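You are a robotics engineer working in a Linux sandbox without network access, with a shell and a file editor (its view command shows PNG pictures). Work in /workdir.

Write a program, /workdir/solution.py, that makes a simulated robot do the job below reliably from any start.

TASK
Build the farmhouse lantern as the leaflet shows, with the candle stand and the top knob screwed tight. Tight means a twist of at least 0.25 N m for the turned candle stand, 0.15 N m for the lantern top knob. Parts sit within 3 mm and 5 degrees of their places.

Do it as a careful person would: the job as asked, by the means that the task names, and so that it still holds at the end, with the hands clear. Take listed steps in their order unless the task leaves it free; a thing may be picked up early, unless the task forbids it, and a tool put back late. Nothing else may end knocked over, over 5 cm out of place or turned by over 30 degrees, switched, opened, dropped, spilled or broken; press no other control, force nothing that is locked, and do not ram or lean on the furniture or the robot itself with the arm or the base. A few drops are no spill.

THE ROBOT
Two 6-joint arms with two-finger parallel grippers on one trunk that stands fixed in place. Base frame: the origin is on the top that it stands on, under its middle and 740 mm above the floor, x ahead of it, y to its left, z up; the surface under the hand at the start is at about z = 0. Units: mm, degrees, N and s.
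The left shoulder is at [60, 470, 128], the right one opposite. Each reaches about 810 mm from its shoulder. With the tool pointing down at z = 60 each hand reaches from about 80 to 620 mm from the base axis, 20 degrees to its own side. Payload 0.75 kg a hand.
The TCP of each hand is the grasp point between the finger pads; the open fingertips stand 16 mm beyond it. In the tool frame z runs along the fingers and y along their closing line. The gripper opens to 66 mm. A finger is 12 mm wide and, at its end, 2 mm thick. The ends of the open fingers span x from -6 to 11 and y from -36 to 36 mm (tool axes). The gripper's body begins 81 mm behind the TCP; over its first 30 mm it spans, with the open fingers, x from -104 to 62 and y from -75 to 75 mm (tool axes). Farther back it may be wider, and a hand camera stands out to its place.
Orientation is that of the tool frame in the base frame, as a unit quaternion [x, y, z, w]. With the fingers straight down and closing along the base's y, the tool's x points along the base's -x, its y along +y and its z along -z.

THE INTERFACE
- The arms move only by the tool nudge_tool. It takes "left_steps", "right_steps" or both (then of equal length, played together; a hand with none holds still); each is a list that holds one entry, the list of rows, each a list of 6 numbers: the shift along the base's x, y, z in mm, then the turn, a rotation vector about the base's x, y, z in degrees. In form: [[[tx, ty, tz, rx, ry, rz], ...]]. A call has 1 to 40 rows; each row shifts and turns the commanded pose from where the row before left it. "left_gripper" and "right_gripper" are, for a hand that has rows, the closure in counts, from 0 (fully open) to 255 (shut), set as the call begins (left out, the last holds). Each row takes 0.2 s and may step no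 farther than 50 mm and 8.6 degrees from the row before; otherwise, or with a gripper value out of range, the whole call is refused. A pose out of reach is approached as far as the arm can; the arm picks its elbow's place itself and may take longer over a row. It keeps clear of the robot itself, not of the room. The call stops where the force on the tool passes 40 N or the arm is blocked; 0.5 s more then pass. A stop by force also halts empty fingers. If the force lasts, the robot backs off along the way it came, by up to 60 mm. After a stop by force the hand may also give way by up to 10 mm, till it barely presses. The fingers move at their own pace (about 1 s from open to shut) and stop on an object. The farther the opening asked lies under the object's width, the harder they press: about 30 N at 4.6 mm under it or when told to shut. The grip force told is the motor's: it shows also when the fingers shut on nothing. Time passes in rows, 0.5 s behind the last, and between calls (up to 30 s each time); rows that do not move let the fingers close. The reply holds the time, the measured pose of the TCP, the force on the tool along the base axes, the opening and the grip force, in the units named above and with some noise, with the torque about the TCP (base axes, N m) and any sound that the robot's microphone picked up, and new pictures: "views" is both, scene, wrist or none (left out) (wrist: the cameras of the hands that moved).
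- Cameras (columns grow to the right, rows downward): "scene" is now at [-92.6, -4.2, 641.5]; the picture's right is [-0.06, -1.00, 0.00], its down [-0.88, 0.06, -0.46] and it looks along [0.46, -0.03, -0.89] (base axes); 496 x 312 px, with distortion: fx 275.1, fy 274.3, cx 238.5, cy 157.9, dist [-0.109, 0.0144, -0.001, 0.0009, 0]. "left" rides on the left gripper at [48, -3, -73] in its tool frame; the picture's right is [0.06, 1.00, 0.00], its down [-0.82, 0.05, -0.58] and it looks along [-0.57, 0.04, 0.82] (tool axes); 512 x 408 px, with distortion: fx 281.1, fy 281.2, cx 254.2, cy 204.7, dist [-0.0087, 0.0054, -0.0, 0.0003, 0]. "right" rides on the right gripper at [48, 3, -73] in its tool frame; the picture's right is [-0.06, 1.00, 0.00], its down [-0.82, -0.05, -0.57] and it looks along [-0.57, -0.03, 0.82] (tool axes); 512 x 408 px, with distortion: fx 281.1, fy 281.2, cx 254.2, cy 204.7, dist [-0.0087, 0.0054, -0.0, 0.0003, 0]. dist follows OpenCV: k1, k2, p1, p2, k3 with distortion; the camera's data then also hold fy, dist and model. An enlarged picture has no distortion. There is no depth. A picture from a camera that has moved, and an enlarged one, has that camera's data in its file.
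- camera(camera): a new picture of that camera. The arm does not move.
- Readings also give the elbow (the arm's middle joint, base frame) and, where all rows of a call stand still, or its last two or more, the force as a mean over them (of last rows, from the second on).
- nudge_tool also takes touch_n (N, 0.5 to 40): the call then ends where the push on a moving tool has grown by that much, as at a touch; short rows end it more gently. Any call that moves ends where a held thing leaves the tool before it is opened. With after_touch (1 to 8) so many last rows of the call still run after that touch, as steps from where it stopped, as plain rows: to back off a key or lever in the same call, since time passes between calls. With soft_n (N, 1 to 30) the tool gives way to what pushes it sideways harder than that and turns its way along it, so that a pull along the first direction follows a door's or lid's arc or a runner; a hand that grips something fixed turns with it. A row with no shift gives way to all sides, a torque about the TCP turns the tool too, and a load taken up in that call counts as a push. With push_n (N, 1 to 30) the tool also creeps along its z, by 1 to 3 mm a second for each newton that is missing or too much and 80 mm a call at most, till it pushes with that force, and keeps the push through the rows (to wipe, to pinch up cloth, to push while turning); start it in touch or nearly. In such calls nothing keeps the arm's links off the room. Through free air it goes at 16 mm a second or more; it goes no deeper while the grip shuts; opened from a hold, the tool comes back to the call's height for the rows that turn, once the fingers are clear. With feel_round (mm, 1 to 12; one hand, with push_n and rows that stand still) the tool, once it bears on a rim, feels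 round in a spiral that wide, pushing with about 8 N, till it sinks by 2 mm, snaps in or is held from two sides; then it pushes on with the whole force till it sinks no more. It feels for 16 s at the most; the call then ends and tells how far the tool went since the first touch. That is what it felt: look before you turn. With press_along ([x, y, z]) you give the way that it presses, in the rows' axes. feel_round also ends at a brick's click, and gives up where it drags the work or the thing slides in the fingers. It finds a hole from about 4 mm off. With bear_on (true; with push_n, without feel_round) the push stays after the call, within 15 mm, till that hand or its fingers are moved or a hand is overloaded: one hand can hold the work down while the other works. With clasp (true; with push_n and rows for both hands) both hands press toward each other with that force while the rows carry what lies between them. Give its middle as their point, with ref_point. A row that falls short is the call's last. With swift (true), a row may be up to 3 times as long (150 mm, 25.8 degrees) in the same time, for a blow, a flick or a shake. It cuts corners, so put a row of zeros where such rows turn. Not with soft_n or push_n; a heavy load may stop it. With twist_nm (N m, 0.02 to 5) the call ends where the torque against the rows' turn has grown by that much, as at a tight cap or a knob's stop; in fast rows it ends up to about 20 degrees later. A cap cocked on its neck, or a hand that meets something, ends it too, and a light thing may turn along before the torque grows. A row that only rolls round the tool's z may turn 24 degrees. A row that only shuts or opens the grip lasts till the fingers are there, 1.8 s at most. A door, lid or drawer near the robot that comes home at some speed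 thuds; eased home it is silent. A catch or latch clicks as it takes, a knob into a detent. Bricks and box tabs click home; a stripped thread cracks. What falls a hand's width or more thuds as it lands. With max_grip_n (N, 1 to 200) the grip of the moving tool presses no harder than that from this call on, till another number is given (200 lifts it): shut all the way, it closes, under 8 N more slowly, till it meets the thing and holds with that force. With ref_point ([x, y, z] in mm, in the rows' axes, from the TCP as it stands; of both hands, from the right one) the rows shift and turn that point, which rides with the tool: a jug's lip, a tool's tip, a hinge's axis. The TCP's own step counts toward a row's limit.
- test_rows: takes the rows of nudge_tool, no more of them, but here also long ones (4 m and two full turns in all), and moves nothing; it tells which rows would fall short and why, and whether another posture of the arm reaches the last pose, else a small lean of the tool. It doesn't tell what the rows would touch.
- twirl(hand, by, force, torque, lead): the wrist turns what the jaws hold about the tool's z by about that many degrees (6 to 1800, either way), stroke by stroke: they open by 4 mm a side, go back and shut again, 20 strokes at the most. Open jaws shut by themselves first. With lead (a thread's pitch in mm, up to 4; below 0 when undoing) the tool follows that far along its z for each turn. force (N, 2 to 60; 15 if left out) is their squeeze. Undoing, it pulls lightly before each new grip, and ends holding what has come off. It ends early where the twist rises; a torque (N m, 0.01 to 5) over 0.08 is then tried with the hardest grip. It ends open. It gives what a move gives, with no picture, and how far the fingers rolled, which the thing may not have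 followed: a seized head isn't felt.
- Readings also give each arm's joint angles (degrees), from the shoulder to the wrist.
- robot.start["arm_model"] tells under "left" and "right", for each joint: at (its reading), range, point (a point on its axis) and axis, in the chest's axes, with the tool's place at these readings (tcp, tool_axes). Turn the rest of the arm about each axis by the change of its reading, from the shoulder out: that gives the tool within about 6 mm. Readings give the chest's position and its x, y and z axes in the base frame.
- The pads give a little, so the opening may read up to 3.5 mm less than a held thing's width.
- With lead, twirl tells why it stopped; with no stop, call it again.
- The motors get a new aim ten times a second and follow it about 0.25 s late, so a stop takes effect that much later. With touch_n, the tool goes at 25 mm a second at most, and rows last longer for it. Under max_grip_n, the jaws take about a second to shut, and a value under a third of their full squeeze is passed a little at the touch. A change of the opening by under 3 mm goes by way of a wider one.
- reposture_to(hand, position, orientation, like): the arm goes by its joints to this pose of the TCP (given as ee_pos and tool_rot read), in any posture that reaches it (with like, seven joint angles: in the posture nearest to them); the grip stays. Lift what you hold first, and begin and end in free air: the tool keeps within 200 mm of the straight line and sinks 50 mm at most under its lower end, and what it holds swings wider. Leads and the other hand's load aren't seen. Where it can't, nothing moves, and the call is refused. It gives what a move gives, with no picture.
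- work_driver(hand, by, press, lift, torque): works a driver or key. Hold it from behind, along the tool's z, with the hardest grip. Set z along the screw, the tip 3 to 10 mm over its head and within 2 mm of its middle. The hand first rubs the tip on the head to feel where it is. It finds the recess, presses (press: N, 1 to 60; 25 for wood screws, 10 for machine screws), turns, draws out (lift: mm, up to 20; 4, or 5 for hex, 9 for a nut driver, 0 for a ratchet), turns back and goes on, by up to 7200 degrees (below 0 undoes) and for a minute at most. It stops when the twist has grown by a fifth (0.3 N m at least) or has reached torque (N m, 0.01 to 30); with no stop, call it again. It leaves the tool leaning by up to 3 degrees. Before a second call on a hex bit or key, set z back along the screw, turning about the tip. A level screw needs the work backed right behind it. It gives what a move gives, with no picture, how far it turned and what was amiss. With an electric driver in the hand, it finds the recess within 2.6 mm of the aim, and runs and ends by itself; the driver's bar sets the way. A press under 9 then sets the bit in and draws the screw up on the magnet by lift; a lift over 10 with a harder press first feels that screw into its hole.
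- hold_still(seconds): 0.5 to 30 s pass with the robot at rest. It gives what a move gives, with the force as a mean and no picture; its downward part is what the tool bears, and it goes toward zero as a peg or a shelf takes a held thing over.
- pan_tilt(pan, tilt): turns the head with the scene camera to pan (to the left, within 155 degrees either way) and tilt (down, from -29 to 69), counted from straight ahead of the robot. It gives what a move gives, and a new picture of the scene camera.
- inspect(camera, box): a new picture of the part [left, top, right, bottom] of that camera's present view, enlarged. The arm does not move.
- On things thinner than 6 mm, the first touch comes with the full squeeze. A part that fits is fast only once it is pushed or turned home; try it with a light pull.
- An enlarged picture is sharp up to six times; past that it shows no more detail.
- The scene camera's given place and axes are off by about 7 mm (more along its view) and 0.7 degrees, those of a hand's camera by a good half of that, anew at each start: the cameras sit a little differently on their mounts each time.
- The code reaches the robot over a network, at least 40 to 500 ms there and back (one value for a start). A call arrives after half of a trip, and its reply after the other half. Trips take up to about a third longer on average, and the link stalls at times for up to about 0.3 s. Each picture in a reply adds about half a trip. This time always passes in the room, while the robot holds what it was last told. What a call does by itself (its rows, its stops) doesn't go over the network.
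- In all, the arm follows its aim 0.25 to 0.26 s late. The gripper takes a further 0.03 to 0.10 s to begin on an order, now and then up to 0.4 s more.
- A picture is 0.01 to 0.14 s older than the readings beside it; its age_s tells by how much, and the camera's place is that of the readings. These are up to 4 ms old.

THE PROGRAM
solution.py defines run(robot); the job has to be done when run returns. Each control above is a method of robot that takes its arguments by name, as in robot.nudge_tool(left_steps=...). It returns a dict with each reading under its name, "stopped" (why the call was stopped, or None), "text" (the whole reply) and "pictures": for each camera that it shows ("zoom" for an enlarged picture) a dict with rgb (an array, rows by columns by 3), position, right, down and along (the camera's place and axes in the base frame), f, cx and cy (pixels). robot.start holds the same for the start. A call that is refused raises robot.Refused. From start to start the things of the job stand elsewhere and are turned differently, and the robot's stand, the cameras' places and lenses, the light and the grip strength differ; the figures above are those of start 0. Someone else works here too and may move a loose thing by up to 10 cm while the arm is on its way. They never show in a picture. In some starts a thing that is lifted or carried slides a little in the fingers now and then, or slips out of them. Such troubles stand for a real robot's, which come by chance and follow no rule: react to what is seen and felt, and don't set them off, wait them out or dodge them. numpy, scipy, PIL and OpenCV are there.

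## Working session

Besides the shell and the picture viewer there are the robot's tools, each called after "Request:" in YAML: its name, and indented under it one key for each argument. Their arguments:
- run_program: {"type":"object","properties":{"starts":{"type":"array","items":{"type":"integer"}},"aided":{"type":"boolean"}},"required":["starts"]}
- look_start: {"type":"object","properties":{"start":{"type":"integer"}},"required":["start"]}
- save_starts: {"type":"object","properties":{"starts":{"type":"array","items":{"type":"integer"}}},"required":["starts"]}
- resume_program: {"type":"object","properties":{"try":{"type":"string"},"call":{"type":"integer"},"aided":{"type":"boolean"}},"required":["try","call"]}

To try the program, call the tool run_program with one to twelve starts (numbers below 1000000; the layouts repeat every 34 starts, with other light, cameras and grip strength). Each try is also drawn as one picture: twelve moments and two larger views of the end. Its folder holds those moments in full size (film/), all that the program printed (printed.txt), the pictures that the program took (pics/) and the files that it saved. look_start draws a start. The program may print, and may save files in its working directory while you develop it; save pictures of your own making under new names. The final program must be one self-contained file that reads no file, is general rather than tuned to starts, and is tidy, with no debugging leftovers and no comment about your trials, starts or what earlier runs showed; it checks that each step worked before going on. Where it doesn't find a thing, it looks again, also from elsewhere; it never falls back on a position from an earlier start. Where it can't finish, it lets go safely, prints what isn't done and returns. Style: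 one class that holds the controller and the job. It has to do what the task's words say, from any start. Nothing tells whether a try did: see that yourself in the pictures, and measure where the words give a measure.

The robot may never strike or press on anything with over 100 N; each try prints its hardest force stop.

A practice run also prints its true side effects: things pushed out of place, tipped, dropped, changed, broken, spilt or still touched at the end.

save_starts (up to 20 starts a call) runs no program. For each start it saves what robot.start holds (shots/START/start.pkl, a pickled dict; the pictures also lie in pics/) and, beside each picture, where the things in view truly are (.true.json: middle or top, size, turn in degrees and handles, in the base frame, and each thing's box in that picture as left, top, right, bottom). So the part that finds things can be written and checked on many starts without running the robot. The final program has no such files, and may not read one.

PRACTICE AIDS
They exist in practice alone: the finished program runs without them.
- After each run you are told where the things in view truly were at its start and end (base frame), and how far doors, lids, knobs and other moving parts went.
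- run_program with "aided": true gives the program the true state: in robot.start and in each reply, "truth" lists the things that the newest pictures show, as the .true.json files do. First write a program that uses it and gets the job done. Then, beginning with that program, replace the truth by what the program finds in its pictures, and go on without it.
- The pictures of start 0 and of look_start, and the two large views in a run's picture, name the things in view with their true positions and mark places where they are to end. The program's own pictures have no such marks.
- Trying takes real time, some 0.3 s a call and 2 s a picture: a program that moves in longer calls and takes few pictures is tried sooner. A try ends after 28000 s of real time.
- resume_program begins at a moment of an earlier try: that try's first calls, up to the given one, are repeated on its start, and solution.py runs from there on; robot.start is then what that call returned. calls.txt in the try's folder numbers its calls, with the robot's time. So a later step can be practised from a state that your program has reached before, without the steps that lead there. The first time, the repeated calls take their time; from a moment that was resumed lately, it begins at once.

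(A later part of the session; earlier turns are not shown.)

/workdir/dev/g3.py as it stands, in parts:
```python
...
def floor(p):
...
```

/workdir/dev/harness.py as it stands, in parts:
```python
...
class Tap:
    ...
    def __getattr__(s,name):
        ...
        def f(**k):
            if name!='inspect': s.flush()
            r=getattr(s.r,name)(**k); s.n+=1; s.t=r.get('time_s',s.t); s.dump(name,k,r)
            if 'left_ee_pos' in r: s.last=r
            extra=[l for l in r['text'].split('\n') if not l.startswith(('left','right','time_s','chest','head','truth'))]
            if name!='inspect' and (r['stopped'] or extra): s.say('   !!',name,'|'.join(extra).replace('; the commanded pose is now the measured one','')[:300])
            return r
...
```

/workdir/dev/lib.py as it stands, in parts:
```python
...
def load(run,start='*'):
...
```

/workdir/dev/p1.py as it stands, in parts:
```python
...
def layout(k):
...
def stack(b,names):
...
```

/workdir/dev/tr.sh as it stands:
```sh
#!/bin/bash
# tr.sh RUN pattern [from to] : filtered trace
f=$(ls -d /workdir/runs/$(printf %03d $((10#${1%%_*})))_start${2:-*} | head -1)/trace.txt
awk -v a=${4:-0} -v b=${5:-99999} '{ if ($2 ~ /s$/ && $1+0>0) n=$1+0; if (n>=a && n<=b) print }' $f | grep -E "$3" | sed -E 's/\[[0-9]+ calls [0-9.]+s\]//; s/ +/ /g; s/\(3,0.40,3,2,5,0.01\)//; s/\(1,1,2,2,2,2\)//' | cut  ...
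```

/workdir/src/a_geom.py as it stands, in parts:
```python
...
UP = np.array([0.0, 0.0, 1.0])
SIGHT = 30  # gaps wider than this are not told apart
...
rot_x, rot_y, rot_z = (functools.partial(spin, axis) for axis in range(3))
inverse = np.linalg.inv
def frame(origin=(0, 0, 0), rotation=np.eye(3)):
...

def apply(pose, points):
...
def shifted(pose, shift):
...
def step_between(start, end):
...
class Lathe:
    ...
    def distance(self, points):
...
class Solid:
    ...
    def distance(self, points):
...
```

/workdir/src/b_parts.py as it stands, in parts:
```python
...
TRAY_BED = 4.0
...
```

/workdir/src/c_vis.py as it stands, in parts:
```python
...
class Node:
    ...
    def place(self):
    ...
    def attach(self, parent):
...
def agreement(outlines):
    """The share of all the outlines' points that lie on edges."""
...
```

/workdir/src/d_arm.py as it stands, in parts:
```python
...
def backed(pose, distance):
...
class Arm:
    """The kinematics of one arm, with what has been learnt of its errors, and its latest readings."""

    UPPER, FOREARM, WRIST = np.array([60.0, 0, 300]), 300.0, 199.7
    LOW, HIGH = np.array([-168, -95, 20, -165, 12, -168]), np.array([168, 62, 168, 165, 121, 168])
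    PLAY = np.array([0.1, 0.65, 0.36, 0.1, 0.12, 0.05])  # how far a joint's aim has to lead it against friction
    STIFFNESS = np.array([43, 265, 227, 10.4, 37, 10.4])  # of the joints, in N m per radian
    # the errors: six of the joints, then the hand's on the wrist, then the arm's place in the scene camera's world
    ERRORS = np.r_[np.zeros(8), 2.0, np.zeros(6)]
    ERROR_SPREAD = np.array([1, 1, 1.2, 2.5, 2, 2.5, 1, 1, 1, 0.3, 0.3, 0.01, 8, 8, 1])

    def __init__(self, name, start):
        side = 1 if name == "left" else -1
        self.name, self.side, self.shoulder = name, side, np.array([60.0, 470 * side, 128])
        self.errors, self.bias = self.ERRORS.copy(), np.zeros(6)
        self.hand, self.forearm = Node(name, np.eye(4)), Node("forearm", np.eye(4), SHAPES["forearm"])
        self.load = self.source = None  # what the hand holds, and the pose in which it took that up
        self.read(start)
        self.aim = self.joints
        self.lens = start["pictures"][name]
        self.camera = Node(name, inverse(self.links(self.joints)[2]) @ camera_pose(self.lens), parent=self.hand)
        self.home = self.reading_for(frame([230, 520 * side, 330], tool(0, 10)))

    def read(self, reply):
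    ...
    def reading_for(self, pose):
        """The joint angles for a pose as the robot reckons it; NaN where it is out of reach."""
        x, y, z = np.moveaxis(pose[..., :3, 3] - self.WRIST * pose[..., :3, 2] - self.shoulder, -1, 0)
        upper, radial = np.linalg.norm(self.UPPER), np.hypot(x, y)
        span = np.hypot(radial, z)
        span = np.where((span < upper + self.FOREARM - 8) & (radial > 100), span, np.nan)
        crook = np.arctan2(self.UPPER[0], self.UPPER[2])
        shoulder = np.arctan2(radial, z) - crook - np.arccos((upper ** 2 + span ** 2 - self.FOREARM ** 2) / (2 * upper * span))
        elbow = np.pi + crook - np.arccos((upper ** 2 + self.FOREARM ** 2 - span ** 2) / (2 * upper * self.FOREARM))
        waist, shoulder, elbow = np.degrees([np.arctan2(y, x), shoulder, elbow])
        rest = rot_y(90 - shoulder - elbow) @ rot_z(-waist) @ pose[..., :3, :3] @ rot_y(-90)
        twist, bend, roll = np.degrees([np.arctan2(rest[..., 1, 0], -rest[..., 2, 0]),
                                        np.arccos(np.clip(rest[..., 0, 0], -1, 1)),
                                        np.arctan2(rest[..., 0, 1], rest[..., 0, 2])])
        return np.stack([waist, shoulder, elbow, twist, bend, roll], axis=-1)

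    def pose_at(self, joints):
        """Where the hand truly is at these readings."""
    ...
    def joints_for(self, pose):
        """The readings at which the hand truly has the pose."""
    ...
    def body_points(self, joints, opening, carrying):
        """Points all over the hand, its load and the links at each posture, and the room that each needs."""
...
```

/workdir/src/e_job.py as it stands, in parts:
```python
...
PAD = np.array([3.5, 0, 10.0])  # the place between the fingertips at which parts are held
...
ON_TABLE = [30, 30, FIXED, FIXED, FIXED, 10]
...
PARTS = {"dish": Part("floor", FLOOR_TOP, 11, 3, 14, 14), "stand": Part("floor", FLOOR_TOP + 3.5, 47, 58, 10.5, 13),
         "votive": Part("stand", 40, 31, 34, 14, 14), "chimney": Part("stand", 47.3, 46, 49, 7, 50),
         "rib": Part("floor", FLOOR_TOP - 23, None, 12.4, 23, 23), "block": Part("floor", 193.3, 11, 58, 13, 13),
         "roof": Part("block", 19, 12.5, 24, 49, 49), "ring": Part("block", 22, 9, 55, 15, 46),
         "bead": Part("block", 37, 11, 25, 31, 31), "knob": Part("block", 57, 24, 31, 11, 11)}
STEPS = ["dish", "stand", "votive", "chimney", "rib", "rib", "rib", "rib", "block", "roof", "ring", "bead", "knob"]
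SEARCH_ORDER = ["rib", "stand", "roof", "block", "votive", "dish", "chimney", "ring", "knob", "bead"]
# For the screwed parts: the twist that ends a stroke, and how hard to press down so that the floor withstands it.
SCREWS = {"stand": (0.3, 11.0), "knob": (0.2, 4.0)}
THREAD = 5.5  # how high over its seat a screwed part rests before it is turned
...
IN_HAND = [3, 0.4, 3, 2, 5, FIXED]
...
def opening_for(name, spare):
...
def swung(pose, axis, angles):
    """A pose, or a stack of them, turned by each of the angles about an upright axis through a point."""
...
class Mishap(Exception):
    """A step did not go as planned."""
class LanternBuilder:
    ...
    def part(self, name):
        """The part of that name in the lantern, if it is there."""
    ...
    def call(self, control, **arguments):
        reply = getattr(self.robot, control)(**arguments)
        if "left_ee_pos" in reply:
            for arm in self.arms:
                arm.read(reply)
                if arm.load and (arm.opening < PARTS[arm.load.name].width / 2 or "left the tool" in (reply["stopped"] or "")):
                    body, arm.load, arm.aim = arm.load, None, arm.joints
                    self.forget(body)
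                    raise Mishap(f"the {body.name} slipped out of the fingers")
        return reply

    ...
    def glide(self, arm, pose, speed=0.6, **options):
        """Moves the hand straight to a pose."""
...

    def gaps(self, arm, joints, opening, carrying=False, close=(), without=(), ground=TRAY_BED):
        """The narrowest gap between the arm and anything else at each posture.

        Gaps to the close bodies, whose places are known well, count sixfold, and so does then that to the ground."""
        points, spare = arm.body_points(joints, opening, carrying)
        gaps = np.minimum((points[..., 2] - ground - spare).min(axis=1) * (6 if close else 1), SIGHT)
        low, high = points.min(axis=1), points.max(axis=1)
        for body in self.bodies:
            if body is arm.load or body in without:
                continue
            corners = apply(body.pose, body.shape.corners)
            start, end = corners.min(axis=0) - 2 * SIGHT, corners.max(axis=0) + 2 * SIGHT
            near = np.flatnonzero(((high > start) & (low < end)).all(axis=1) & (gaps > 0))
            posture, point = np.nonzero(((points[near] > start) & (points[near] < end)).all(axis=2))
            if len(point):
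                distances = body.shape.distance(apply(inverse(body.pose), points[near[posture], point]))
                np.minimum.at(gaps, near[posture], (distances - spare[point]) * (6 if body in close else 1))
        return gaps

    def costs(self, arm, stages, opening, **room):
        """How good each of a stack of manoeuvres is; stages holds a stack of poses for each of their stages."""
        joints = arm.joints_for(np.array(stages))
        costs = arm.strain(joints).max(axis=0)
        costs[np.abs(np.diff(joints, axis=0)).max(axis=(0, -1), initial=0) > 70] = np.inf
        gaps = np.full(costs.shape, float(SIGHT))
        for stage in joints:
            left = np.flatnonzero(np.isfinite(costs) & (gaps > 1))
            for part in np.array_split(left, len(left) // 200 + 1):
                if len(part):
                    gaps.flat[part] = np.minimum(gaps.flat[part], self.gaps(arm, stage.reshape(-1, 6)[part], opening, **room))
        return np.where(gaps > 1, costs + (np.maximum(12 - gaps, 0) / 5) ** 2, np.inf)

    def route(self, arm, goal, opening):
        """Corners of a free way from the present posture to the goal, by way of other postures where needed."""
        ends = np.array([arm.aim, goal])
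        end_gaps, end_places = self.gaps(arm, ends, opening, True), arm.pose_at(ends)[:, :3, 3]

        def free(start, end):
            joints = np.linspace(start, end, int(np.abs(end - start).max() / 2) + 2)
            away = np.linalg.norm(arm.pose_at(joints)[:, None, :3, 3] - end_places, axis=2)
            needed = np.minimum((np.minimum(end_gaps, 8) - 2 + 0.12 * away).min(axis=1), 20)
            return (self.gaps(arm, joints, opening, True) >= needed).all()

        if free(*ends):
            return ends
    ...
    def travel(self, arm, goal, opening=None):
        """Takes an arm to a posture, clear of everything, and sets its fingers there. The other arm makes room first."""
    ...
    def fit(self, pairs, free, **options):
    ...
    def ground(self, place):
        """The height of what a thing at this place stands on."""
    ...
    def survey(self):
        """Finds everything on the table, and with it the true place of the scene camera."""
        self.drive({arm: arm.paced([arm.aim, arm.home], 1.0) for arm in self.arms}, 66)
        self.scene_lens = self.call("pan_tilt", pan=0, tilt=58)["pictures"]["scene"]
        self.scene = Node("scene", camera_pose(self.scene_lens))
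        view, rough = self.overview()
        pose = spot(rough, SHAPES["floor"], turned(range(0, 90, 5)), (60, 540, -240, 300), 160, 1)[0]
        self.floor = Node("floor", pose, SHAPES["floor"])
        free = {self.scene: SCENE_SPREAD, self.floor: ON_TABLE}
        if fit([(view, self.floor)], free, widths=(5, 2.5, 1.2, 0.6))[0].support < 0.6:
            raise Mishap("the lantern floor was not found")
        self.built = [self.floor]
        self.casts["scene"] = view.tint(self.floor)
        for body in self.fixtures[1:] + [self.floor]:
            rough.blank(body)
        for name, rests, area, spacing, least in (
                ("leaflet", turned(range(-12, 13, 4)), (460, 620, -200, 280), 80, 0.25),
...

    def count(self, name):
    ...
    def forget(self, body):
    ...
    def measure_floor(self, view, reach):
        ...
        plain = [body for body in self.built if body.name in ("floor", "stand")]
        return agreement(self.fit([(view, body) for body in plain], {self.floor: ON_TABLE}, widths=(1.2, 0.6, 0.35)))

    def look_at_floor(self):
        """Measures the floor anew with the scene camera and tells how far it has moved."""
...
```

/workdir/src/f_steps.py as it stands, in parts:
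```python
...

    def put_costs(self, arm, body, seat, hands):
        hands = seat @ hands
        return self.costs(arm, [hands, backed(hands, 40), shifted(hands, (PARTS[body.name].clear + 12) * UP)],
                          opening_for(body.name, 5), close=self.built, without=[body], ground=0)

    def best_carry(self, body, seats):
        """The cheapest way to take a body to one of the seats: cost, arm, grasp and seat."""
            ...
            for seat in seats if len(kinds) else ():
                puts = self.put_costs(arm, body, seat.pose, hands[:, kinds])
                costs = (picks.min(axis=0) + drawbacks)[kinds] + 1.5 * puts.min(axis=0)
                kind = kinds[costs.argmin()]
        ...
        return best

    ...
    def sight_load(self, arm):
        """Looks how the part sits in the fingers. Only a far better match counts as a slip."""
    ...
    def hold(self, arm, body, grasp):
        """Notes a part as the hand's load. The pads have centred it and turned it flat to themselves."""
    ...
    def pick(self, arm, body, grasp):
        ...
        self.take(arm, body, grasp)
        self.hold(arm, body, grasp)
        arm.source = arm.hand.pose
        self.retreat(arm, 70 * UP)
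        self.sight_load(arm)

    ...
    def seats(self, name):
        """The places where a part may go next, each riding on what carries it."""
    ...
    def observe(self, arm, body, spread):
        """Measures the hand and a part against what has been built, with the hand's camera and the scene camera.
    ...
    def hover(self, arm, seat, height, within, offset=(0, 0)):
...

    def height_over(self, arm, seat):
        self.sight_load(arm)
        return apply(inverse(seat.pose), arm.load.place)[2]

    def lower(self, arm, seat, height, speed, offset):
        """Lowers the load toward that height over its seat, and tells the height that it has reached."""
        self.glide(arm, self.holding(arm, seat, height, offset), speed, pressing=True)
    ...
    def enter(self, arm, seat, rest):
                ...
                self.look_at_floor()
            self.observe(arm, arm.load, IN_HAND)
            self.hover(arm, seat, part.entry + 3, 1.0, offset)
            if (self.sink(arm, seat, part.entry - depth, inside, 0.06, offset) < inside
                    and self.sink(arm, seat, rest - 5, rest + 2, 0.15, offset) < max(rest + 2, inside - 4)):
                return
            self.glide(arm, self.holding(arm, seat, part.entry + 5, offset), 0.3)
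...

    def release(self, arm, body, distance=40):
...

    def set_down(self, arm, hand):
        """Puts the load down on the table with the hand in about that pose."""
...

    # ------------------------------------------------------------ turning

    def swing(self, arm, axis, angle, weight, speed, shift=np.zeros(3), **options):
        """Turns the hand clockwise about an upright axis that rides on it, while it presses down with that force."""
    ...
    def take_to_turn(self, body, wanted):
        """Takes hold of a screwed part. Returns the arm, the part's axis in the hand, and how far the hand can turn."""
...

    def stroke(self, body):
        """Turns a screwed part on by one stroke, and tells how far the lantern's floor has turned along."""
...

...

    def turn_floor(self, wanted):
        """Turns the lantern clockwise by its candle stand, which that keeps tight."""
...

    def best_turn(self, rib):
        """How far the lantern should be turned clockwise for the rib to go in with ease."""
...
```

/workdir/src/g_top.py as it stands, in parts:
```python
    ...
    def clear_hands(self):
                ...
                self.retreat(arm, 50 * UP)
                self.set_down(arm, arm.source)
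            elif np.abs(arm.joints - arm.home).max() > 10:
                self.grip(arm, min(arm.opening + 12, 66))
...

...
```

```bash
cd /workdir && W=200 dev/tr.sh 23 0 'best_|CHECK|MISHAP|travel|settle' 100 140 | head -24; W=200 dev/tr.sh 23 3 'CHECK|stroke|swing|!!' | grep -v 'stops so far: [0-9]*$' | head -60; cat dev/d4.py | head -30
```

```text
 104 254s settle right [383.9 1. 105.7] 2.00 [26.7 -0. 51.2] -> [ 1.5 0.4 0.1 -0. -0. 0.5]
 108 259s settle right [383.8 0.8 103.8] 1.00 [26.5 -0.1 51.4] -> [ 0.5 -0.2 0.4 0.1 -0.3 -0.2]
 117 270s ==== CHECKPOINT stand real 204s
 117 270s best_stroke stand 360 -> (left,[-3.2 3.8 55.7],140) 
 118 279s travel right [-20.3 -36.4 102.5 3.6 104.5 -19.1] -> [-21.7 -35.9 99.1 5.2 106.9 -19.2]
 119 285s travel left [-66.7 38.9 56.7 29.8 80.5 -79.6] 66 -> [-66.6 39.9 57.1 29.5 80.4 -79.1]
 122 290s settle left [381.9 1.7 94.2] 1.50 -> [ 0. 0.3 0.5 -0. -0.2 0.1]
 127 302s best_stroke stand 360 -> (left,[-3.2 3.8 55.7],140) 
 128 309s travel left [-66.7 38. 58.2 29.8 79.5 -79.2] 66 -> [-67.1 40. 54.5 30.4 83.8 -77.3]
 131 314s settle left [380.8 3. 93.9] 1.50 -> [ 0.6 0.2 -1.4 0.2 -0.2 -0.1]
 136 326s best_stroke stand 360 -> (left,[-3.8 3.2 55.7],160) 
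 137 334s travel left [-67.5 40.4 54. 30. 85.1 -85.3] 66 -> [-67.7 43.3 49.2 30.4 89.6 -83. ]
 140 339s settle left [374.3 6.2 93.3] 1.50 -> [-0.3 0.3 -1.2 0.1 0. -0. ]
 56 151s ==== CHECKPOINT prepared real 99s
 86 192s ==== CHECKPOINT dish real 138s
 118 242s ==== CHECKPOINT stand real 190s
 118 242s best_stroke stand 360 -> (right,[ 0. -0. 57.],330) 
 124 267s swing right [-0.8 0. 56.8] 318 11.00 -> [ 72.8 13.6 99.4 -1.3 70. 154.1] [182. -96. 89.5] F [-0.3 -1. 3.3] T [9. 7. 3.]
 127 270s stroke stand -> 0.77 [177.0, -96.0, 64.0] y-68.0 t0 floor [177.0, -96.0, 22.0] y-102.0 t0
 127 270s best_stroke stand 360 -> (right,[ 0. -0. 57.],320) 
 136 303s swing right [-0.2 0. 57.2] 308 11.00 -> [ 72.9 12.2 101.5 -1.6 68.8 145.8] [ 180.1 -102.3 89.6] F [1.6 0. 6.9] T [-8. -5. -1.]
 139 306s stroke stand -> 3.49 [176.0, -102.0, 63.0] y-16.0 t0 floor [176.0, -102.0, 22.0] y-106.0 t0
 139 306s best_stroke stand 360 -> (right,[ 0. -0. 57.],320) 
 146 335s swing right [ 0.2 -0. 58. ] 308 11.00 -> [ 72.9 11.2 102.6 -1.3 67.9 148.5] [ 178.6 -104.3 91.2] F [ 0.3 4.3 11.8] T [-16. -6. 6.]
 151 338s stroke stand -> 5.34 [174.0, -102.0, 62.0] y34.0 t0 floor [174.0, -102.0, 22.0] y-111.0 t0
 151 338s best_stroke stand 360 -> (right,[ 0. -0. 57.],330) 
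 159 372s swing right [-0. 0. 54.9] 318 11.00 -> [ 73. 11.7 102.9 -1.6 68.2 155.1] [ 178.1 -107.2 86.4] F [1.8 1.2 7.2] T [-24. 22. 4.]
 164 375s stroke stand -> 3.98 [173.0, -107.0, 61.0] y77.0 t0 floor [173.0, -107.0, 22.0] y-115.0 t0
 164 375s best_stroke stand 360 -> (right,[ 0. -0. 57.],320) 
 170 403s !! nudge_tool stopped in row 35 (right hand): the torque grew by the amount asked
 170 403s swing right [ 1.3 -0. 58.4] 308 11.00 -> stopped in row 35 (right hand) [ 73.1 10.3 104.1 -1.8 68.8 80.4] [ 176. -114.5 89.9] F [ 1.2 0.7 -0.6] T [ -6. 9. -34.]
 171 407s swing right [ 1.3 -0. 58.4] 15 11.00 -> [ 73.4 10.1 104.5 -0.9 68.3 90.5] [ 171.4 -113.4 89.6] F [-1. 4. 11.4] T [19. -3. 34.]
 176 410s stroke stand -> 7.68 [169.0, -113.0, 60.0] y-163.0 t0 floor [169.0, -113.0, 22.0] y-122.0 t0
 176 410s ==== CHECKPOINT stand real 364s
 207 456s ==== CHECKPOINT votive real 407s
 240 501s ==== CHECKPOINT chimney real 458s
 276 563s ==== CHECKPOINT rib real 520s
 279 563s best_stroke stand 120 -> (right,[ 5.9 -4.9 53.4],110) 
 286 602s swing right [35.6 -0. 39.3] 117 1.00 -> [ 69.3 -6.3 141.8 103.5 8.8 -111.5] [ 178.5 -107.3 84.9] F [-0.2 2.2 -1.4] T [14. 9. 13.]
 410 809s !! nudge_tool heard: thud
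 494 912s ==== CHECKPOINT rib real 891s
 497 912s best_stroke stand 105 -> (right,[ 1.3 -7.5 53.4],70) 
 505 947s swing right [37.1 0. 39.9] 77 1.00 -> [ 97.3 23.6 101. -48.5 85.4 132.9] [ 166.8 -101.9 85.8] F [-1.3 -0.7 0.4] T [ 1. -23. 34.]
 511 950s best_stroke stand 60 -> (right,[-0. 8.7 52. ],60) 
 512 958s !! nudge_tool stops so far: 1|stopped in row 19 (right hand): the arm was blocked (hand on something outside)
 533 974s best_stroke stand 45 -> (right,[ 7.2 -2.6 53.4],40) 
 539 1002s swing right [37.8 -0. 39.2] 47 1.00 -> [ 98.4 21. 105. -53.1 77.9 128.3] [166. -88.6 85.3] F [-0.1 3.6 0.6] T [-28. -11. 2.]
 545 1005s best_stroke stand 60 -> (right,[-8.7 0. 52. ],60) 
 572 1042s best_stroke stand 45 -> (left,[ 1.3 -7.5 53.4],45) 
 594 1072s best_stroke stand 45 -> (left,[ 1.3 -7.5 53.4],45) 
 617 1096s best_stroke stand 45 -> (right,[-8.1 -3. 52. ],45) 
 635 1096s best_stroke stand 45 -> (right,[-8.1 -3. 52. ],45) 
from d2 import *
LYING=np.array([[0,0,1],[-1,0,0],[0,-1,0.]])
def truepose(name,o):
    c=np.array(o['centre']); 
    if name=='rib':
        R=rot_z(o['yaw']+90)@LYING; return frame(c*[1,1,0]+[0,0,12]-R@[-28.5,0,100],R)
    if name=='leaflet': return frame(c*[1,1,0]+rot_z(o['yaw']+90)@[-96,0,0],rot_z(o['yaw']+90))
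    return frame([c[0],c[1],o['foot_top_z'][0]],rot_z(o['yaw']+(90 if name=='tray' else 0)))
if __name__=='__main__':
  items=[]; COL={}
  for k in (0,1,4,5,6,7,8,11,14):
    st,log=load(8,k); P=[r['pictures']['zoom'] for n,t,kk,r in log if t=='tile']; T=truths(st,log)
    cam=Node('scene',campose(P[0])); c0=cam.pose; v=overhead(P,cam)
    B=[Node(n,truepose(n,o),SHAPES[n]) for n in T for o in T[n]]
    fl=[b for b in B if b.name=='floor'][0]
    fit([(v,fl)],{cam:[7,7,15,.7,.7,.7]},reach=25,widths=(5,2.5,1.2))
    use=[b for b in B if b.name in('floor','rib','block','roof','stand','dish','votive')]; p0={b:b.pose for b in B}
    FR={b:[1,1,.2,.01,.01,1] for b in use}; FR[cam]=[7,7,15,.7,.7,.7]
    O=fit([(v,b) for b in use],FR,widths=(8,5,2.5,1.2,.6,.35))
    print(k,step_between(c0,cam.pose),' '.join('%s %.1f(%.1f)'%(o.body.name[:3],o.support,np.linalg.norm(o.body.place-p0[o.body][:3,3])) for o in O))
    for b in B:
        if b.name=='tray': items.append((v,b,[1,1,.01,.01,.01,.5]))
    white=np.median(np.vstack([v.rgb[v.silhouette(b,-3)] for b in B if b.name=='rib']).astype(float),axis=0)
    white=np.percentile(np.vstack([v.rgb[v.silhouette(b)] for b in B if b.name=='rib']).astype(float),85,axis=0)
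    for b in B: COL.setdefault(b.name,[]).append(np.median(v.rgb[v.silhouette(b)],axis=0)/white)
    COL.setdefault('table',[]).append(np.median(v.rgb[60:200,250:450].reshape(-1,3),axis=0)/white); COL.setdefault('white',[]).append(white/255)
    if k==5: cv2.imwrite('/workdir/pics/o.png',draw(v,O+[Outline(v,b) for b in B if b not in use])[...,::-1])
  for n,c in COL.items():
    c=np.array(c); f=np.c_[c.mean(1),np.log(c[:,0]/c[:,1]),np.log(c[:,1]/c[:,2])]; print(n.ljust(8),f.mean(0),f.min(0),f.max(0))
  def mk(p):
```

```bash
cd /workdir && cp -r src /tmp/src_023 && python3 - <<'E'
import re
def sub(f,a,b,n=1):
    s=open('src/'+f).read(); assert s.count(a)>=1,(f,a); assert n==0 or s.count(a)==n,(f,a,s.count(a)); open('src/'+f,'w').write(s.replace(a,b))
# reach
sub('d_arm.py','''        """The joint angles for a pose as the robot reckons it; NaN where it is out of reach."""''','''        """The joint angles for a pose as the robot reckons it; beyond their range where it is out of reach."""''')
sub('d_arm.py','''        span = np.hypot(radial, z)
        span = np.where((span < upper + self.FOREARM - 8) & (radial > 100), span, np.nan)
''','''        span = np.where(radial > 100, np.minimum(np.hypot(radial, z), upper + self.FOREARM - 1), np.nan)
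''')
sub('d_arm.py','np.array([-168, -95, 20, -165, 12, -168])','np.array([-168, -95, 28, -165, 12, -168])')
sub('d_arm.py','''        self.load = self.source = None  # what the hand holds, and the pose in which it took that up''','''        self.load = self.source = None  # what the hand holds, and the pose from which it took that up''')
# gaps per body
s=open('src/e_job.py').read()
a=s.index('    def gaps(self'); b=s.index('    def costs(self')
s=s[:a]+'''    def all_gaps(self, arm, joints, opening, carrying=False, close=(), without=(), ground=TRAY_BED):
        """For each posture, the gaps between the arm and each body, and last that to the ground.

        Gaps to the close bodies, whose places are known well, count sixfold, and so does then that to the ground."""
        points, spare = arm.body_points(joints, opening, carrying)
        bodies = [body for body in self.bodies if body is not arm.load and body not in without]
        gaps = np.full((len(joints), len(bodies) + 1), float(SIGHT))
        gaps[:, -1] = np.minimum((points[..., 2] - ground - spare).min(axis=1) * (6 if close else 1), SIGHT)
        low, high = points.min(axis=1), points.max(axis=1)
        for body, column in zip(bodies, gaps.T):
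            corners = apply(body.pose, body.shape.corners)
            start, end = corners.min(axis=0) - 2 * SIGHT, corners.max(axis=0) + 2 * SIGHT
            near = np.flatnonzero(((high > start) & (low < end)).all(axis=1) & (gaps[:, -1] > -SIGHT))
            posture, point = np.nonzero(((points[near] > start) & (points[near] < end)).all(axis=2))
            if len(point):
                distances = body.shape.distance(apply(inverse(body.pose), points[near[posture], point]))
                np.minimum.at(column, near[posture], (distances - spare[point]) * (6 if body in close else 1))
        return gaps

    def gaps(self, arm, joints, opening, carrying=False, **room):
        """The narrowest gap between the arm and anything else at each posture."""
        return self.all_gaps(arm, joints, opening, carrying, **room).min(axis=1)

'''+s[b:]
open('src/e_job.py','w').write(s)
sub('e_job.py','''        end_gaps, end_places = self.gaps(arm, ends, opening, True), arm.pose_at(ends)[:, :3, 3]
''','''        end_gaps, end_places = self.all_gaps(arm, ends, opening, True), arm.pose_at(ends)[:, :3, 3]
''')
sub('e_job.py','''            needed = np.minimum((np.minimum(end_gaps, 8) - 2 + 0.12 * away).min(axis=1), 20)
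            return (self.gaps(arm, joints, opening, True) >= needed).all()
''','''            needed = np.minimum((np.minimum(end_gaps, 6) - 2 + 0.12 * away[..., None]).min(axis=1), 20)
            return (self.all_gaps(arm, joints, opening, True) >= needed).all()
''')
sub('e_job.py','''        reply = getattr(self.robot, control)(**arguments)
''','''        try:
            reply = getattr(self.robot, control)(**arguments)
        except self.robot.Refused as refusal:
            raise Mishap(f"{control} was refused: {refusal}") from refusal
''')
sub('e_job.py','''        return agreement(self.fit([(view, body) for body in plain], {self.floor: ON_TABLE}, widths=(1.2, 0.6, 0.35)))
''','''        outlines = self.fit([(view, body) for body in plain], {self.floor: ON_TABLE}, widths=(1.2, 0.6, 0.35))
        return max(agreement(outlines), outlines[0].support * min(1.0, len(outlines[0].points) / 120))
''')
sub('e_job.py','''# For the screwed parts: the twist that ends a stroke, and how hard to press down so that the floor withstands it.
SCREWS = {"stand": (0.3, 11.0), "knob": (0.2, 4.0)}''','''# For the screwed parts: the twist that ends a stroke, how hard to press down meanwhile, and how hard for the last
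# pull. That pull ends when the lantern turns along on the table, which the press makes take about twice the twist asked.
SCREWS = {"stand": (0.3, 11.0, 11.0), "knob": (0.2, 6.0, 2.0)}''')
# steps
sub('f_steps.py','''    def put_costs(self, arm, body, seat, hands):
        hands = seat @ hands
        return self.costs(arm, [hands, backed(hands, 40), shifted(hands, (PARTS[body.name].clear + 12) * UP)],
                          opening_for(body.name, 5), close=self.built, without=[body], ground=0)
''','''    def put_costs(self, arm, body, seat, hands, pivots=()):
        """The cost of each grasp at a seat; also with the part pivoted between the pads by the given angles."""
        hands = seat @ hands
        stages = [hands @ frame(PAD, rot_y(angle)) @ frame(-PAD) for angle in pivots]
        stages += [hands, backed(hands, 40), shifted(hands, (PARTS[body.name].clear + 12) * UP)]
        return self.costs(arm, stages, opening_for(body.name, 5), close=self.built, without=[body], ground=0)
''')
sub('f_steps.py','''                puts = self.put_costs(arm, body, seat.pose, hands[:, kinds])
''','''                puts = self.put_costs(arm, body, seat.pose, hands[:, kinds], (-5, 5) if body.name == "rib" else ())
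''')
sub('f_steps.py','''        self.hold(arm, body, grasp)
        arm.source = arm.hand.pose
''','''        arm.source = body.pose
        self.hold(arm, body, grasp)
''')
sub('f_steps.py','''    def height_over(self, arm, seat):
        self.sight_load(arm)
        return''','''    def height_over(self, arm, seat):
        """Looks how high the load is over its seat. A slip along its axis is noted; a lean is left to its guide."""
        before = arm.load.local
        self.sight_load(arm)
        arm.load.local = before @ frame(apply(inverse(before), arm.load.local[:3, 3]) * UP)
        return''')
sub('f_steps.py','''            self.observe(arm, arm.load, IN_HAND)
            self.hover(arm, seat, part.entry + 3, 1.0, offset)
''','''            self.observe(arm, arm.load, IN_HAND)
            if not np.isfinite(self.put_costs(arm, arm.load, seat.pose, inverse(arm.load.local)[None])[0]):
                raise Mishap(f"the {arm.load.name} has turned too far in the fingers")
            self.hover(arm, seat, part.entry + 3, 1.0, offset)
''')
s=open('src/f_steps.py').read()
a=s.index('    def set_down(self'); b=s.index('    # ------------------------------------------------------------ turning')
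s=s[:a]+'''    def set_down(self, arm, poses):
        """Puts the load down on the table, in the handiest of these poses of it."""
        body = arm.load
        hands = poses @ inverse(body.local)
        costs = self.costs(arm, [hands, backed(hands, 40), shifted(hands, 30 * UP)], opening_for(body.name, 5),
                           close=[body], ground=self.ground(poses[0, :3, 3]) - 1.5)
        if not np.isfinite(costs).any():
            raise Mishap(f"the {body.name} cannot be set down")
        self.travel(arm, arm.joints_for(shifted(hands[costs.argmin()], 30 * UP)))
        self.glide(arm, shifted(hands[costs.argmin()], -2 * UP), 0.3, pressing=True)
        body.attach(None)
        body.pose = poses[costs.argmin()]
        self.release(arm, body)

'''+s[b:]
a=s.index('    def stroke(self'); b=s.index('    def turn_floor(self')
s=s[:a]+'''    def stroke(self, body, wanted, weight, speed, **options):
        """Turns a screwed part on by one stroke. Tells whether that was stopped, and how far the floor turned along."""
        arm, axis, angle = self.take_to_turn(body, wanted + 12)
        before = self.floor.pose
        shift = np.clip(self.berth - self.floor.place, -8, 8) * (body.name == "stand") * angle / 360
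        stopped = self.swing(arm, axis, angle - 12, weight, speed, shift, **options)
        self.release(arm, body, 30)
        self.look_at_floor()
        return stopped, -step_between(before, self.floor.pose)[5]

    def screw(self, body):
        """Screws a part down till it is snug, and then pulls it tight."""
        twist, weight, last_weight = SCREWS[body.name]
        for _ in range(40):
            stopped, along = self.stroke(body, 360, weight, 1.3, twist_nm=twist)
            if (stopped or along > 10) and self.stroke(body, 30, last_weight, 0.25)[1] > 10:
                body.local = frame(PARTS[body.name].seat * UP)
                self.tight.append(body)
                return
        raise Mishap(f"the {body.name} does not come tight")

'''+s[b:]
open('src/f_steps.py','w').write(s)
sub('e_job.py','''        self.built = [self.floor]
''','''        self.built, self.berth = [self.floor], self.floor.place
''')
sub('g_top.py','''                self.set_down(arm, arm.source)
''','''                self.set_down(arm, swung(arm.source, arm.source[:3, 3], [0] if arm.load.name == "rib" else range(0, 360, 30)))
''')
E
grep -n "berth" src/*.py; sed -i "s/if name!='inspect' and (r\['stopped'\] or extra)/extra=[l for l in extra if not l.startswith('stops so far')]\n            if name!='inspect' and (r['stopped'] or extra)/" dev/harness.py && python3 build.py x5 && cd dev && cat > t13.py <<'E'
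from p1 import *
for k in (1,2,4,5):
    b=layout(k); b.tight=[]; out=[]
    for i,n in enumerate(STEPS):
        t=time.time()
        body=min([x for x in b.loose if x.name==n] or [None],key=lambda x:0 if x is None else x.place[1])
        if body is None: out.append(n+':?'); stack(b,[n]); continue
        if n=='rib':
            a=b.best_turn(body); b.floor.pose=swung(b.floor.pose,b.floor.place,[-a])[0]
        else: a=0
        c,arm,g,seat=b.best_carry(body,b.seats(n)); out.append('%s:%s%.1f%s(%.0fs)'%(n[:3],arm.name[0] if arm else '-',c,'/%d'%a if a else '',time.time()-t))
        seat=seat or b.seats(n)[0]; b.forget(body); body.parent=seat.parent; body.local=seat.local; b.built.append(body)
    print(k,b.floor.place[:2],' '.join(out),flush=True)
E
time python3 t13.py
```

```text
src/e_job.py:88:        self.scene = self.scene_lens = self.floor = self.berth = None
src/e_job.py:349:        self.built, self.berth = [self.floor], self.floor.place
src/f_steps.py:280:        shift = np.clip(self.berth - self.floor.place, -8, 8) * (body.name == "stand") * angle / 360
src/f_steps.py:301:        before, shift = arm.hand.pose, np.clip(self.berth - self.floor.place, -15, 15)
1 [392. -12.] dis:r0.8(1s) sta:r0.0(1s) vot:r0.0(0s) chi:r0.0(1s) rib:l2.4/45(6s) rib:l2.4/90(8s) rib:l2.4/90(7s) rib:l2.4/90(4s) blo:r0.3(0s) roo:r1.0(0s) rin:l2.7(0s) bea:r8.2(0s) kno:l2.0(0s)
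2 [287. 127.] dis:r5.5(0s) sta:l0.0(1s) vot:l0.2(0s) chi:r0.9(0s) rib:l3.9(4s) rib:l3.3/60(8s) rib:l3.3(2s) rib:l3.3/90(4s) blo:r3.2(0s) roo:r3.5(0s) rin:r5.7(0s) bea:r3.4(0s) kno:l0.0(1s)
4 [303.  66.] dis:r1.6(1s) sta:r0.0(0s) vot:r1.6(0s) chi:l0.2(0s) rib:l1.0(1s) rib:l1.2/15(2s) rib:l1.2/75(3s) rib:l1.6/15(2s) blo:r1.9(0s) roo:r1.8(0s) rin:r3.8(0s) bea:r0.6(0s) kno:l0.0(0s)
5 [333.  87.] dis:r4.0(1s) sta:r0.2(0s) vot:r0.2(1s) chi:r1.4(0s) rib:l2.1(1s) rib:l2.5(1s) rib:l1.6/60(3s) rib:l1.6/90(2s) blo:r3.8(0s) roo:r2.6(0s) rin:r2.9(0s) bea:r1.4(0s) kno:l0.4(0s)
real	1m10.568s
user	1m9.600s
sys	0m0.746s
```

Request:
run_program:
  starts: [1,2,4,5]
  aided: true

```text
start 1: the program ran to its end; ended at 1295 s after 688 calls; force stops 0; side effects: none; picture: runs/024_start1/film.png
truly, at the start (base frame, mm): lantern floor middle [392.0, -12.0, 22.0], turned -85.0 degrees; small glass dish middle [182.0, -115.0, 8.0], turned 94.0 degrees; flameless votive middle [282.0, -381.0, 33.0], turned -13.0 degrees; glass chimney middle [389.0, -175.0, 31.0], turned 148.0 degrees; lantern rib middle [370.0, 366.0, 13.0], turned -90.0 degrees; lantern rib middle [378.0, 319.0, 13.0], turned -90.0 degrees; lantern rib middle [370.0, 272.0, 13.0], turned -90.0 degrees; lantern rib middle [378.0, 225.0, 13.0], turned -90.0 degrees; lantern crown block middle [350.0, -255.0, 38.0], turned -90.0 degrees; tin lantern roof middle [411.0, -517.0, 9.0], turned -8.0 degrees; boxwood ring middle [60.0, -121.0, 7.0], turned 83.0 degrees; large spacer bead middle [164.0, -382.0, 10.0], turned 92.0 degrees; turned candle stand middle [461.0, -366.0, 31.0], turned -91.0 degrees; lantern top knob middle [175.0, 232.0, 20.0], turned 81.0 degrees; lantern parts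 tray middle [370.0, -335.0, 7.0], turned -90.0 degrees; lantern rib tray middle [370.0, 295.0, 7.0], turned -90.0 degrees
truly, at the end (base frame, mm): lantern floor middle [386.0, -11.0, 22.0], turned 68.0 degrees; small glass dish middle [385.0, -11.0, 37.0], turned -15.0 degrees; flameless votive middle [386.0, -10.0, 101.0], turned -174.0 degrees; glass chimney middle [385.0, -11.0, 111.0], turned 45.0 degrees; lantern rib middle [370.0, 366.0, 13.0], turned -90.0 degrees; lantern rib middle [370.0, -52.0, 106.0], turned -112.0 degrees; lantern rib middle [344.0, 6.0, 106.0], turned 158.0 degrees; lantern rib middle [402.0, 31.0, 106.0], turned 68.0 degrees; lantern crown block middle [350.0, -255.0, 38.0], turned -90.0 degrees; tin lantern roof middle [411.0, -517.0, 9.0], turned -8.0 degrees; boxwood ring middle [60.0, -121.0, 7.0], turned 83.0 degrees; large spacer bead middle [164.0, -382.0, 10.0], turned 92.0 degrees; turned candle stand middle [386.0, -11.0, 60.0], turned -56.0 degrees; lantern top knob middle [175.0, 232.0, 20.0], turned 81.0 degrees; lantern parts tray middle [370.0, -335.0, 7.0], turned -90.0 degrees; lantern rib tray middle [370.0, 295.0, 7.0], turned -90.0 degrees
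EXC Mishap('no hand can turn the stand')

start 2: the program ran to its end; ended at 15403 s after 6142 calls; force stops 0; side effects: none; picture: runs/024_start2/film.png
truly, at the start (base frame, mm): lantern floor middle [287.0, 127.0, 22.0], turned -173.0 degrees; small glass dish middle [474.0, -249.0, 12.0], turned 167.0 degrees; flameless votive middle [388.0, -75.0, 29.0], turned 10.0 degrees; glass chimney middle [370.0, -240.0, 35.0], turned 0.0 degrees; lantern rib middle [370.0, 466.0, 13.0], turned -90.0 degrees; lantern rib middle [378.0, 419.0, 13.0], turned -90.0 degrees; lantern rib middle [370.0, 372.0, 13.0], turned -90.0 degrees; lantern rib middle [378.0, 325.0, 13.0], turned -90.0 degrees; lantern crown block middle [350.0, -155.0, 38.0], turned -90.0 degrees; tin lantern roof middle [278.0, -263.0, 13.0], turned -111.0 degrees; boxwood ring middle [310.0, -433.0, 7.0], turned -35.0 degrees; large spacer bead middle [560.0, -351.0, 10.0], turned -10.0 degrees; turned candle stand middle [196.0, -35.0, 27.0], turned -118.0 degrees; lantern top knob middle [164.0, 268.0, 20.0], turned 18.0 degrees; lantern parts tray middle [370.0, -235.0, 7.0], turned -90.0 degrees; lantern rib tray middle [370.0, 395.0, 7.0], turned -90.0 degrees
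truly, at the end (base frame, mm): lantern floor middle [354.0, 262.0, 22.0], turned 118.0 degrees; small glass dish middle [355.0, 263.0, 37.0], turned 137.0 degrees; flameless votive middle [388.0, -75.0, 29.0], turned 10.0 degrees; glass chimney middle [370.0, -240.0, 35.0], turned 0.0 degrees; lantern rib middle [414.0, 567.0, 13.0], turned -100.0 degrees; lantern rib middle [413.0, 518.0, 13.0], turned -100.0 degrees; lantern rib middle [397.0, 474.0, 13.0], turned -100.0 degrees; lantern rib middle [396.0, 427.0, 13.0], turned -100.0 degrees; lantern crown block middle [350.0, -155.0, 38.0], turned -90.0 degrees; tin lantern roof middle [278.0, -263.0, 13.0], turned -111.0 degrees; boxwood ring middle [310.0, -433.0, 7.0], turned -35.0 degrees; large spacer bead middle [560.0, -351.0, 10.0], turned -10.0 degrees; turned candle stand middle [354.0, 262.0, 60.0], turned 127.0 degrees; lantern top knob middle [164.0, 268.0, 20.0], turned 18.0 degrees; lantern rib tray middle [402.0, 499.0, 7.0], turned -101.0 degrees; lantern leaflet middle [642.0, 81.0, 133.0], turned -89.0 degrees
EXC Mishap('the stand does not come tight')

start 4: the program ran to its end; ended at 2897 s after 1416 calls; force stops 0; side effects: none; picture: runs/024_start4/film.png
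truly, at the start (base frame, mm): lantern floor middle [303.0, 66.0, 22.0], turned -142.0 degrees; small glass dish middle [458.0, -170.0, 12.0], turned 0.0 degrees; flameless votive middle [170.0, -362.0, 29.0], turned -15.0 degrees; glass chimney middle [107.0, -168.0, 31.0], turned 105.0 degrees; lantern rib middle [360.0, 431.0, 13.0], turned -90.0 degrees; lantern rib middle [369.0, 384.0, 13.0], turned -90.0 degrees; lantern rib middle [361.0, 337.0, 13.0], turned -90.0 degrees; lantern rib middle [369.0, 290.0, 13.0], turned -90.0 degrees; lantern crown block middle [350.0, -155.0, 38.0], turned -90.0 degrees; tin lantern roof middle [309.0, -266.0, 13.0], turned -147.0 degrees; boxwood ring middle [357.0, -401.0, 7.0], turned 168.0 degrees; large spacer bead middle [646.0, -240.0, 10.0], turned -123.0 degrees; turned candle stand middle [446.0, -296.0, 31.0], turned -15.0 degrees; lantern top knob middle [373.0, 535.0, 20.0], turned -114.0 degrees; lantern parts tray middle [370.0, -235.0, 7.0], turned -90.0 degrees; lantern leaflet middle [643.0, 60.0, 133.0], turned -89.0 degrees
truly, at the end (base frame, mm): lantern floor middle [239.0, 134.0, 22.0], turned 54.0 degrees; small glass dish middle [238.0, 133.0, 37.0], turned -38.0 degrees; flameless votive middle [170.0, -362.0, 29.0], turned -15.0 degrees; glass chimney middle [107.0, -168.0, 31.0], turned 105.0 degrees; lantern rib middle [365.0, 439.0, 13.0], turned -91.0 degrees; lantern rib middle [372.0, 391.0, 13.0], turned -91.0 degrees; lantern rib middle [363.0, 344.0, 13.0], turned -91.0 degrees; lantern rib middle [370.0, 297.0, 13.0], turned -91.0 degrees; lantern crown block middle [350.0, -155.0, 38.0], turned -90.0 degrees; tin lantern roof middle [309.0, -266.0, 13.0], turned -147.0 degrees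; boxwood ring middle [357.0, -401.0, 7.0], turned 168.0 degrees; large spacer bead middle [646.0, -240.0, 10.0], turned -123.0 degrees; turned candle stand middle [239.0, 134.0, 60.0], turned -158.0 degrees; lantern top knob middle [373.0, 535.0, 20.0], turned -114.0 degrees; lantern parts tray middle [370.0, -235.0, 7.0], turned -90.0 degrees; lantern rib tray middle [363.0, 367.0, 7.0], turned -91.0 degrees
EXC Mishap('the fingers did not get hold of the votive')

start 5: the program ran to its end; ended at 2126 s after 1191 calls; force stops 0; side effects: none; picture: runs/024_start5/film.png
truly, at the start (base frame, mm): lantern floor middle [333.0, 87.0, 22.0], turned -98.0 degrees; small glass dish middle [458.0, -170.0, 12.0], turned 0.0 degrees; flameless votive middle [423.0, -66.0, 29.0], turned -168.0 degrees; glass chimney middle [237.0, -417.0, 31.0], turned 176.0 degrees; lantern rib middle [323.0, 471.0, 13.0], turned -95.0 degrees; lantern rib middle [327.0, 423.0, 13.0], turned -95.0 degrees; lantern rib middle [315.0, 377.0, 13.0], turned -95.0 degrees; lantern rib middle [319.0, 329.0, 13.0], turned -95.0 degrees; lantern crown block middle [350.0, -155.0, 38.0], turned -90.0 degrees; tin lantern roof middle [298.0, -263.0, 13.0], turned 58.0 degrees; boxwood ring middle [607.0, -230.0, 7.0], turned -174.0 degrees; large spacer bead middle [549.0, -431.0, 10.0], turned 65.0 degrees; turned candle stand middle [399.0, -314.0, 31.0], turned -88.0 degrees; lantern top knob middle [217.0, 558.0, 20.0], turned -116.0 degrees; lantern parts tray middle [370.0, -235.0, 7.0], turned -90.0 degrees; lantern leaflet middle [615.0, 137.0, 133.0], turned -87.0 degrees
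truly, at the end (base frame, mm): lantern floor middle [360.0, 145.0, 22.0], turned 116.0 degrees; small glass dish middle [360.0, 145.0, 37.0], turned -113.0 degrees; flameless votive middle [371.0, 146.0, 99.0], turned 67.0 degrees; glass chimney middle [194.0, 241.0, 24.0], turned -68.0 degrees; lantern rib middle [380.0, 104.0, 106.0], turned -64.0 degrees; lantern rib middle [340.0, 186.0, 106.0], turned 116.0 degrees; lantern rib middle [319.0, 125.0, 106.0], turned -154.0 degrees; lantern rib middle [401.0, 165.0, 106.0], turned 26.0 degrees; lantern crown block middle [360.0, 145.0, 227.0], turned 26.0 degrees; tin lantern roof middle [298.0, -265.0, 13.0], turned 65.0 degrees; boxwood ring middle [607.0, -230.0, 7.0], turned -174.0 degrees; large spacer bead middle [549.0, -431.0, 10.0], turned 65.0 degrees; turned candle stand middle [360.0, 145.0, 60.0], turned 86.0 degrees; lantern top knob middle [217.0, 558.0, 20.0], turned -116.0 degrees; lantern rib tray middle [317.0, 400.0, 7.0], turned -95.0 degrees
EXC Mishap('no hand can take the roof to its place')
```

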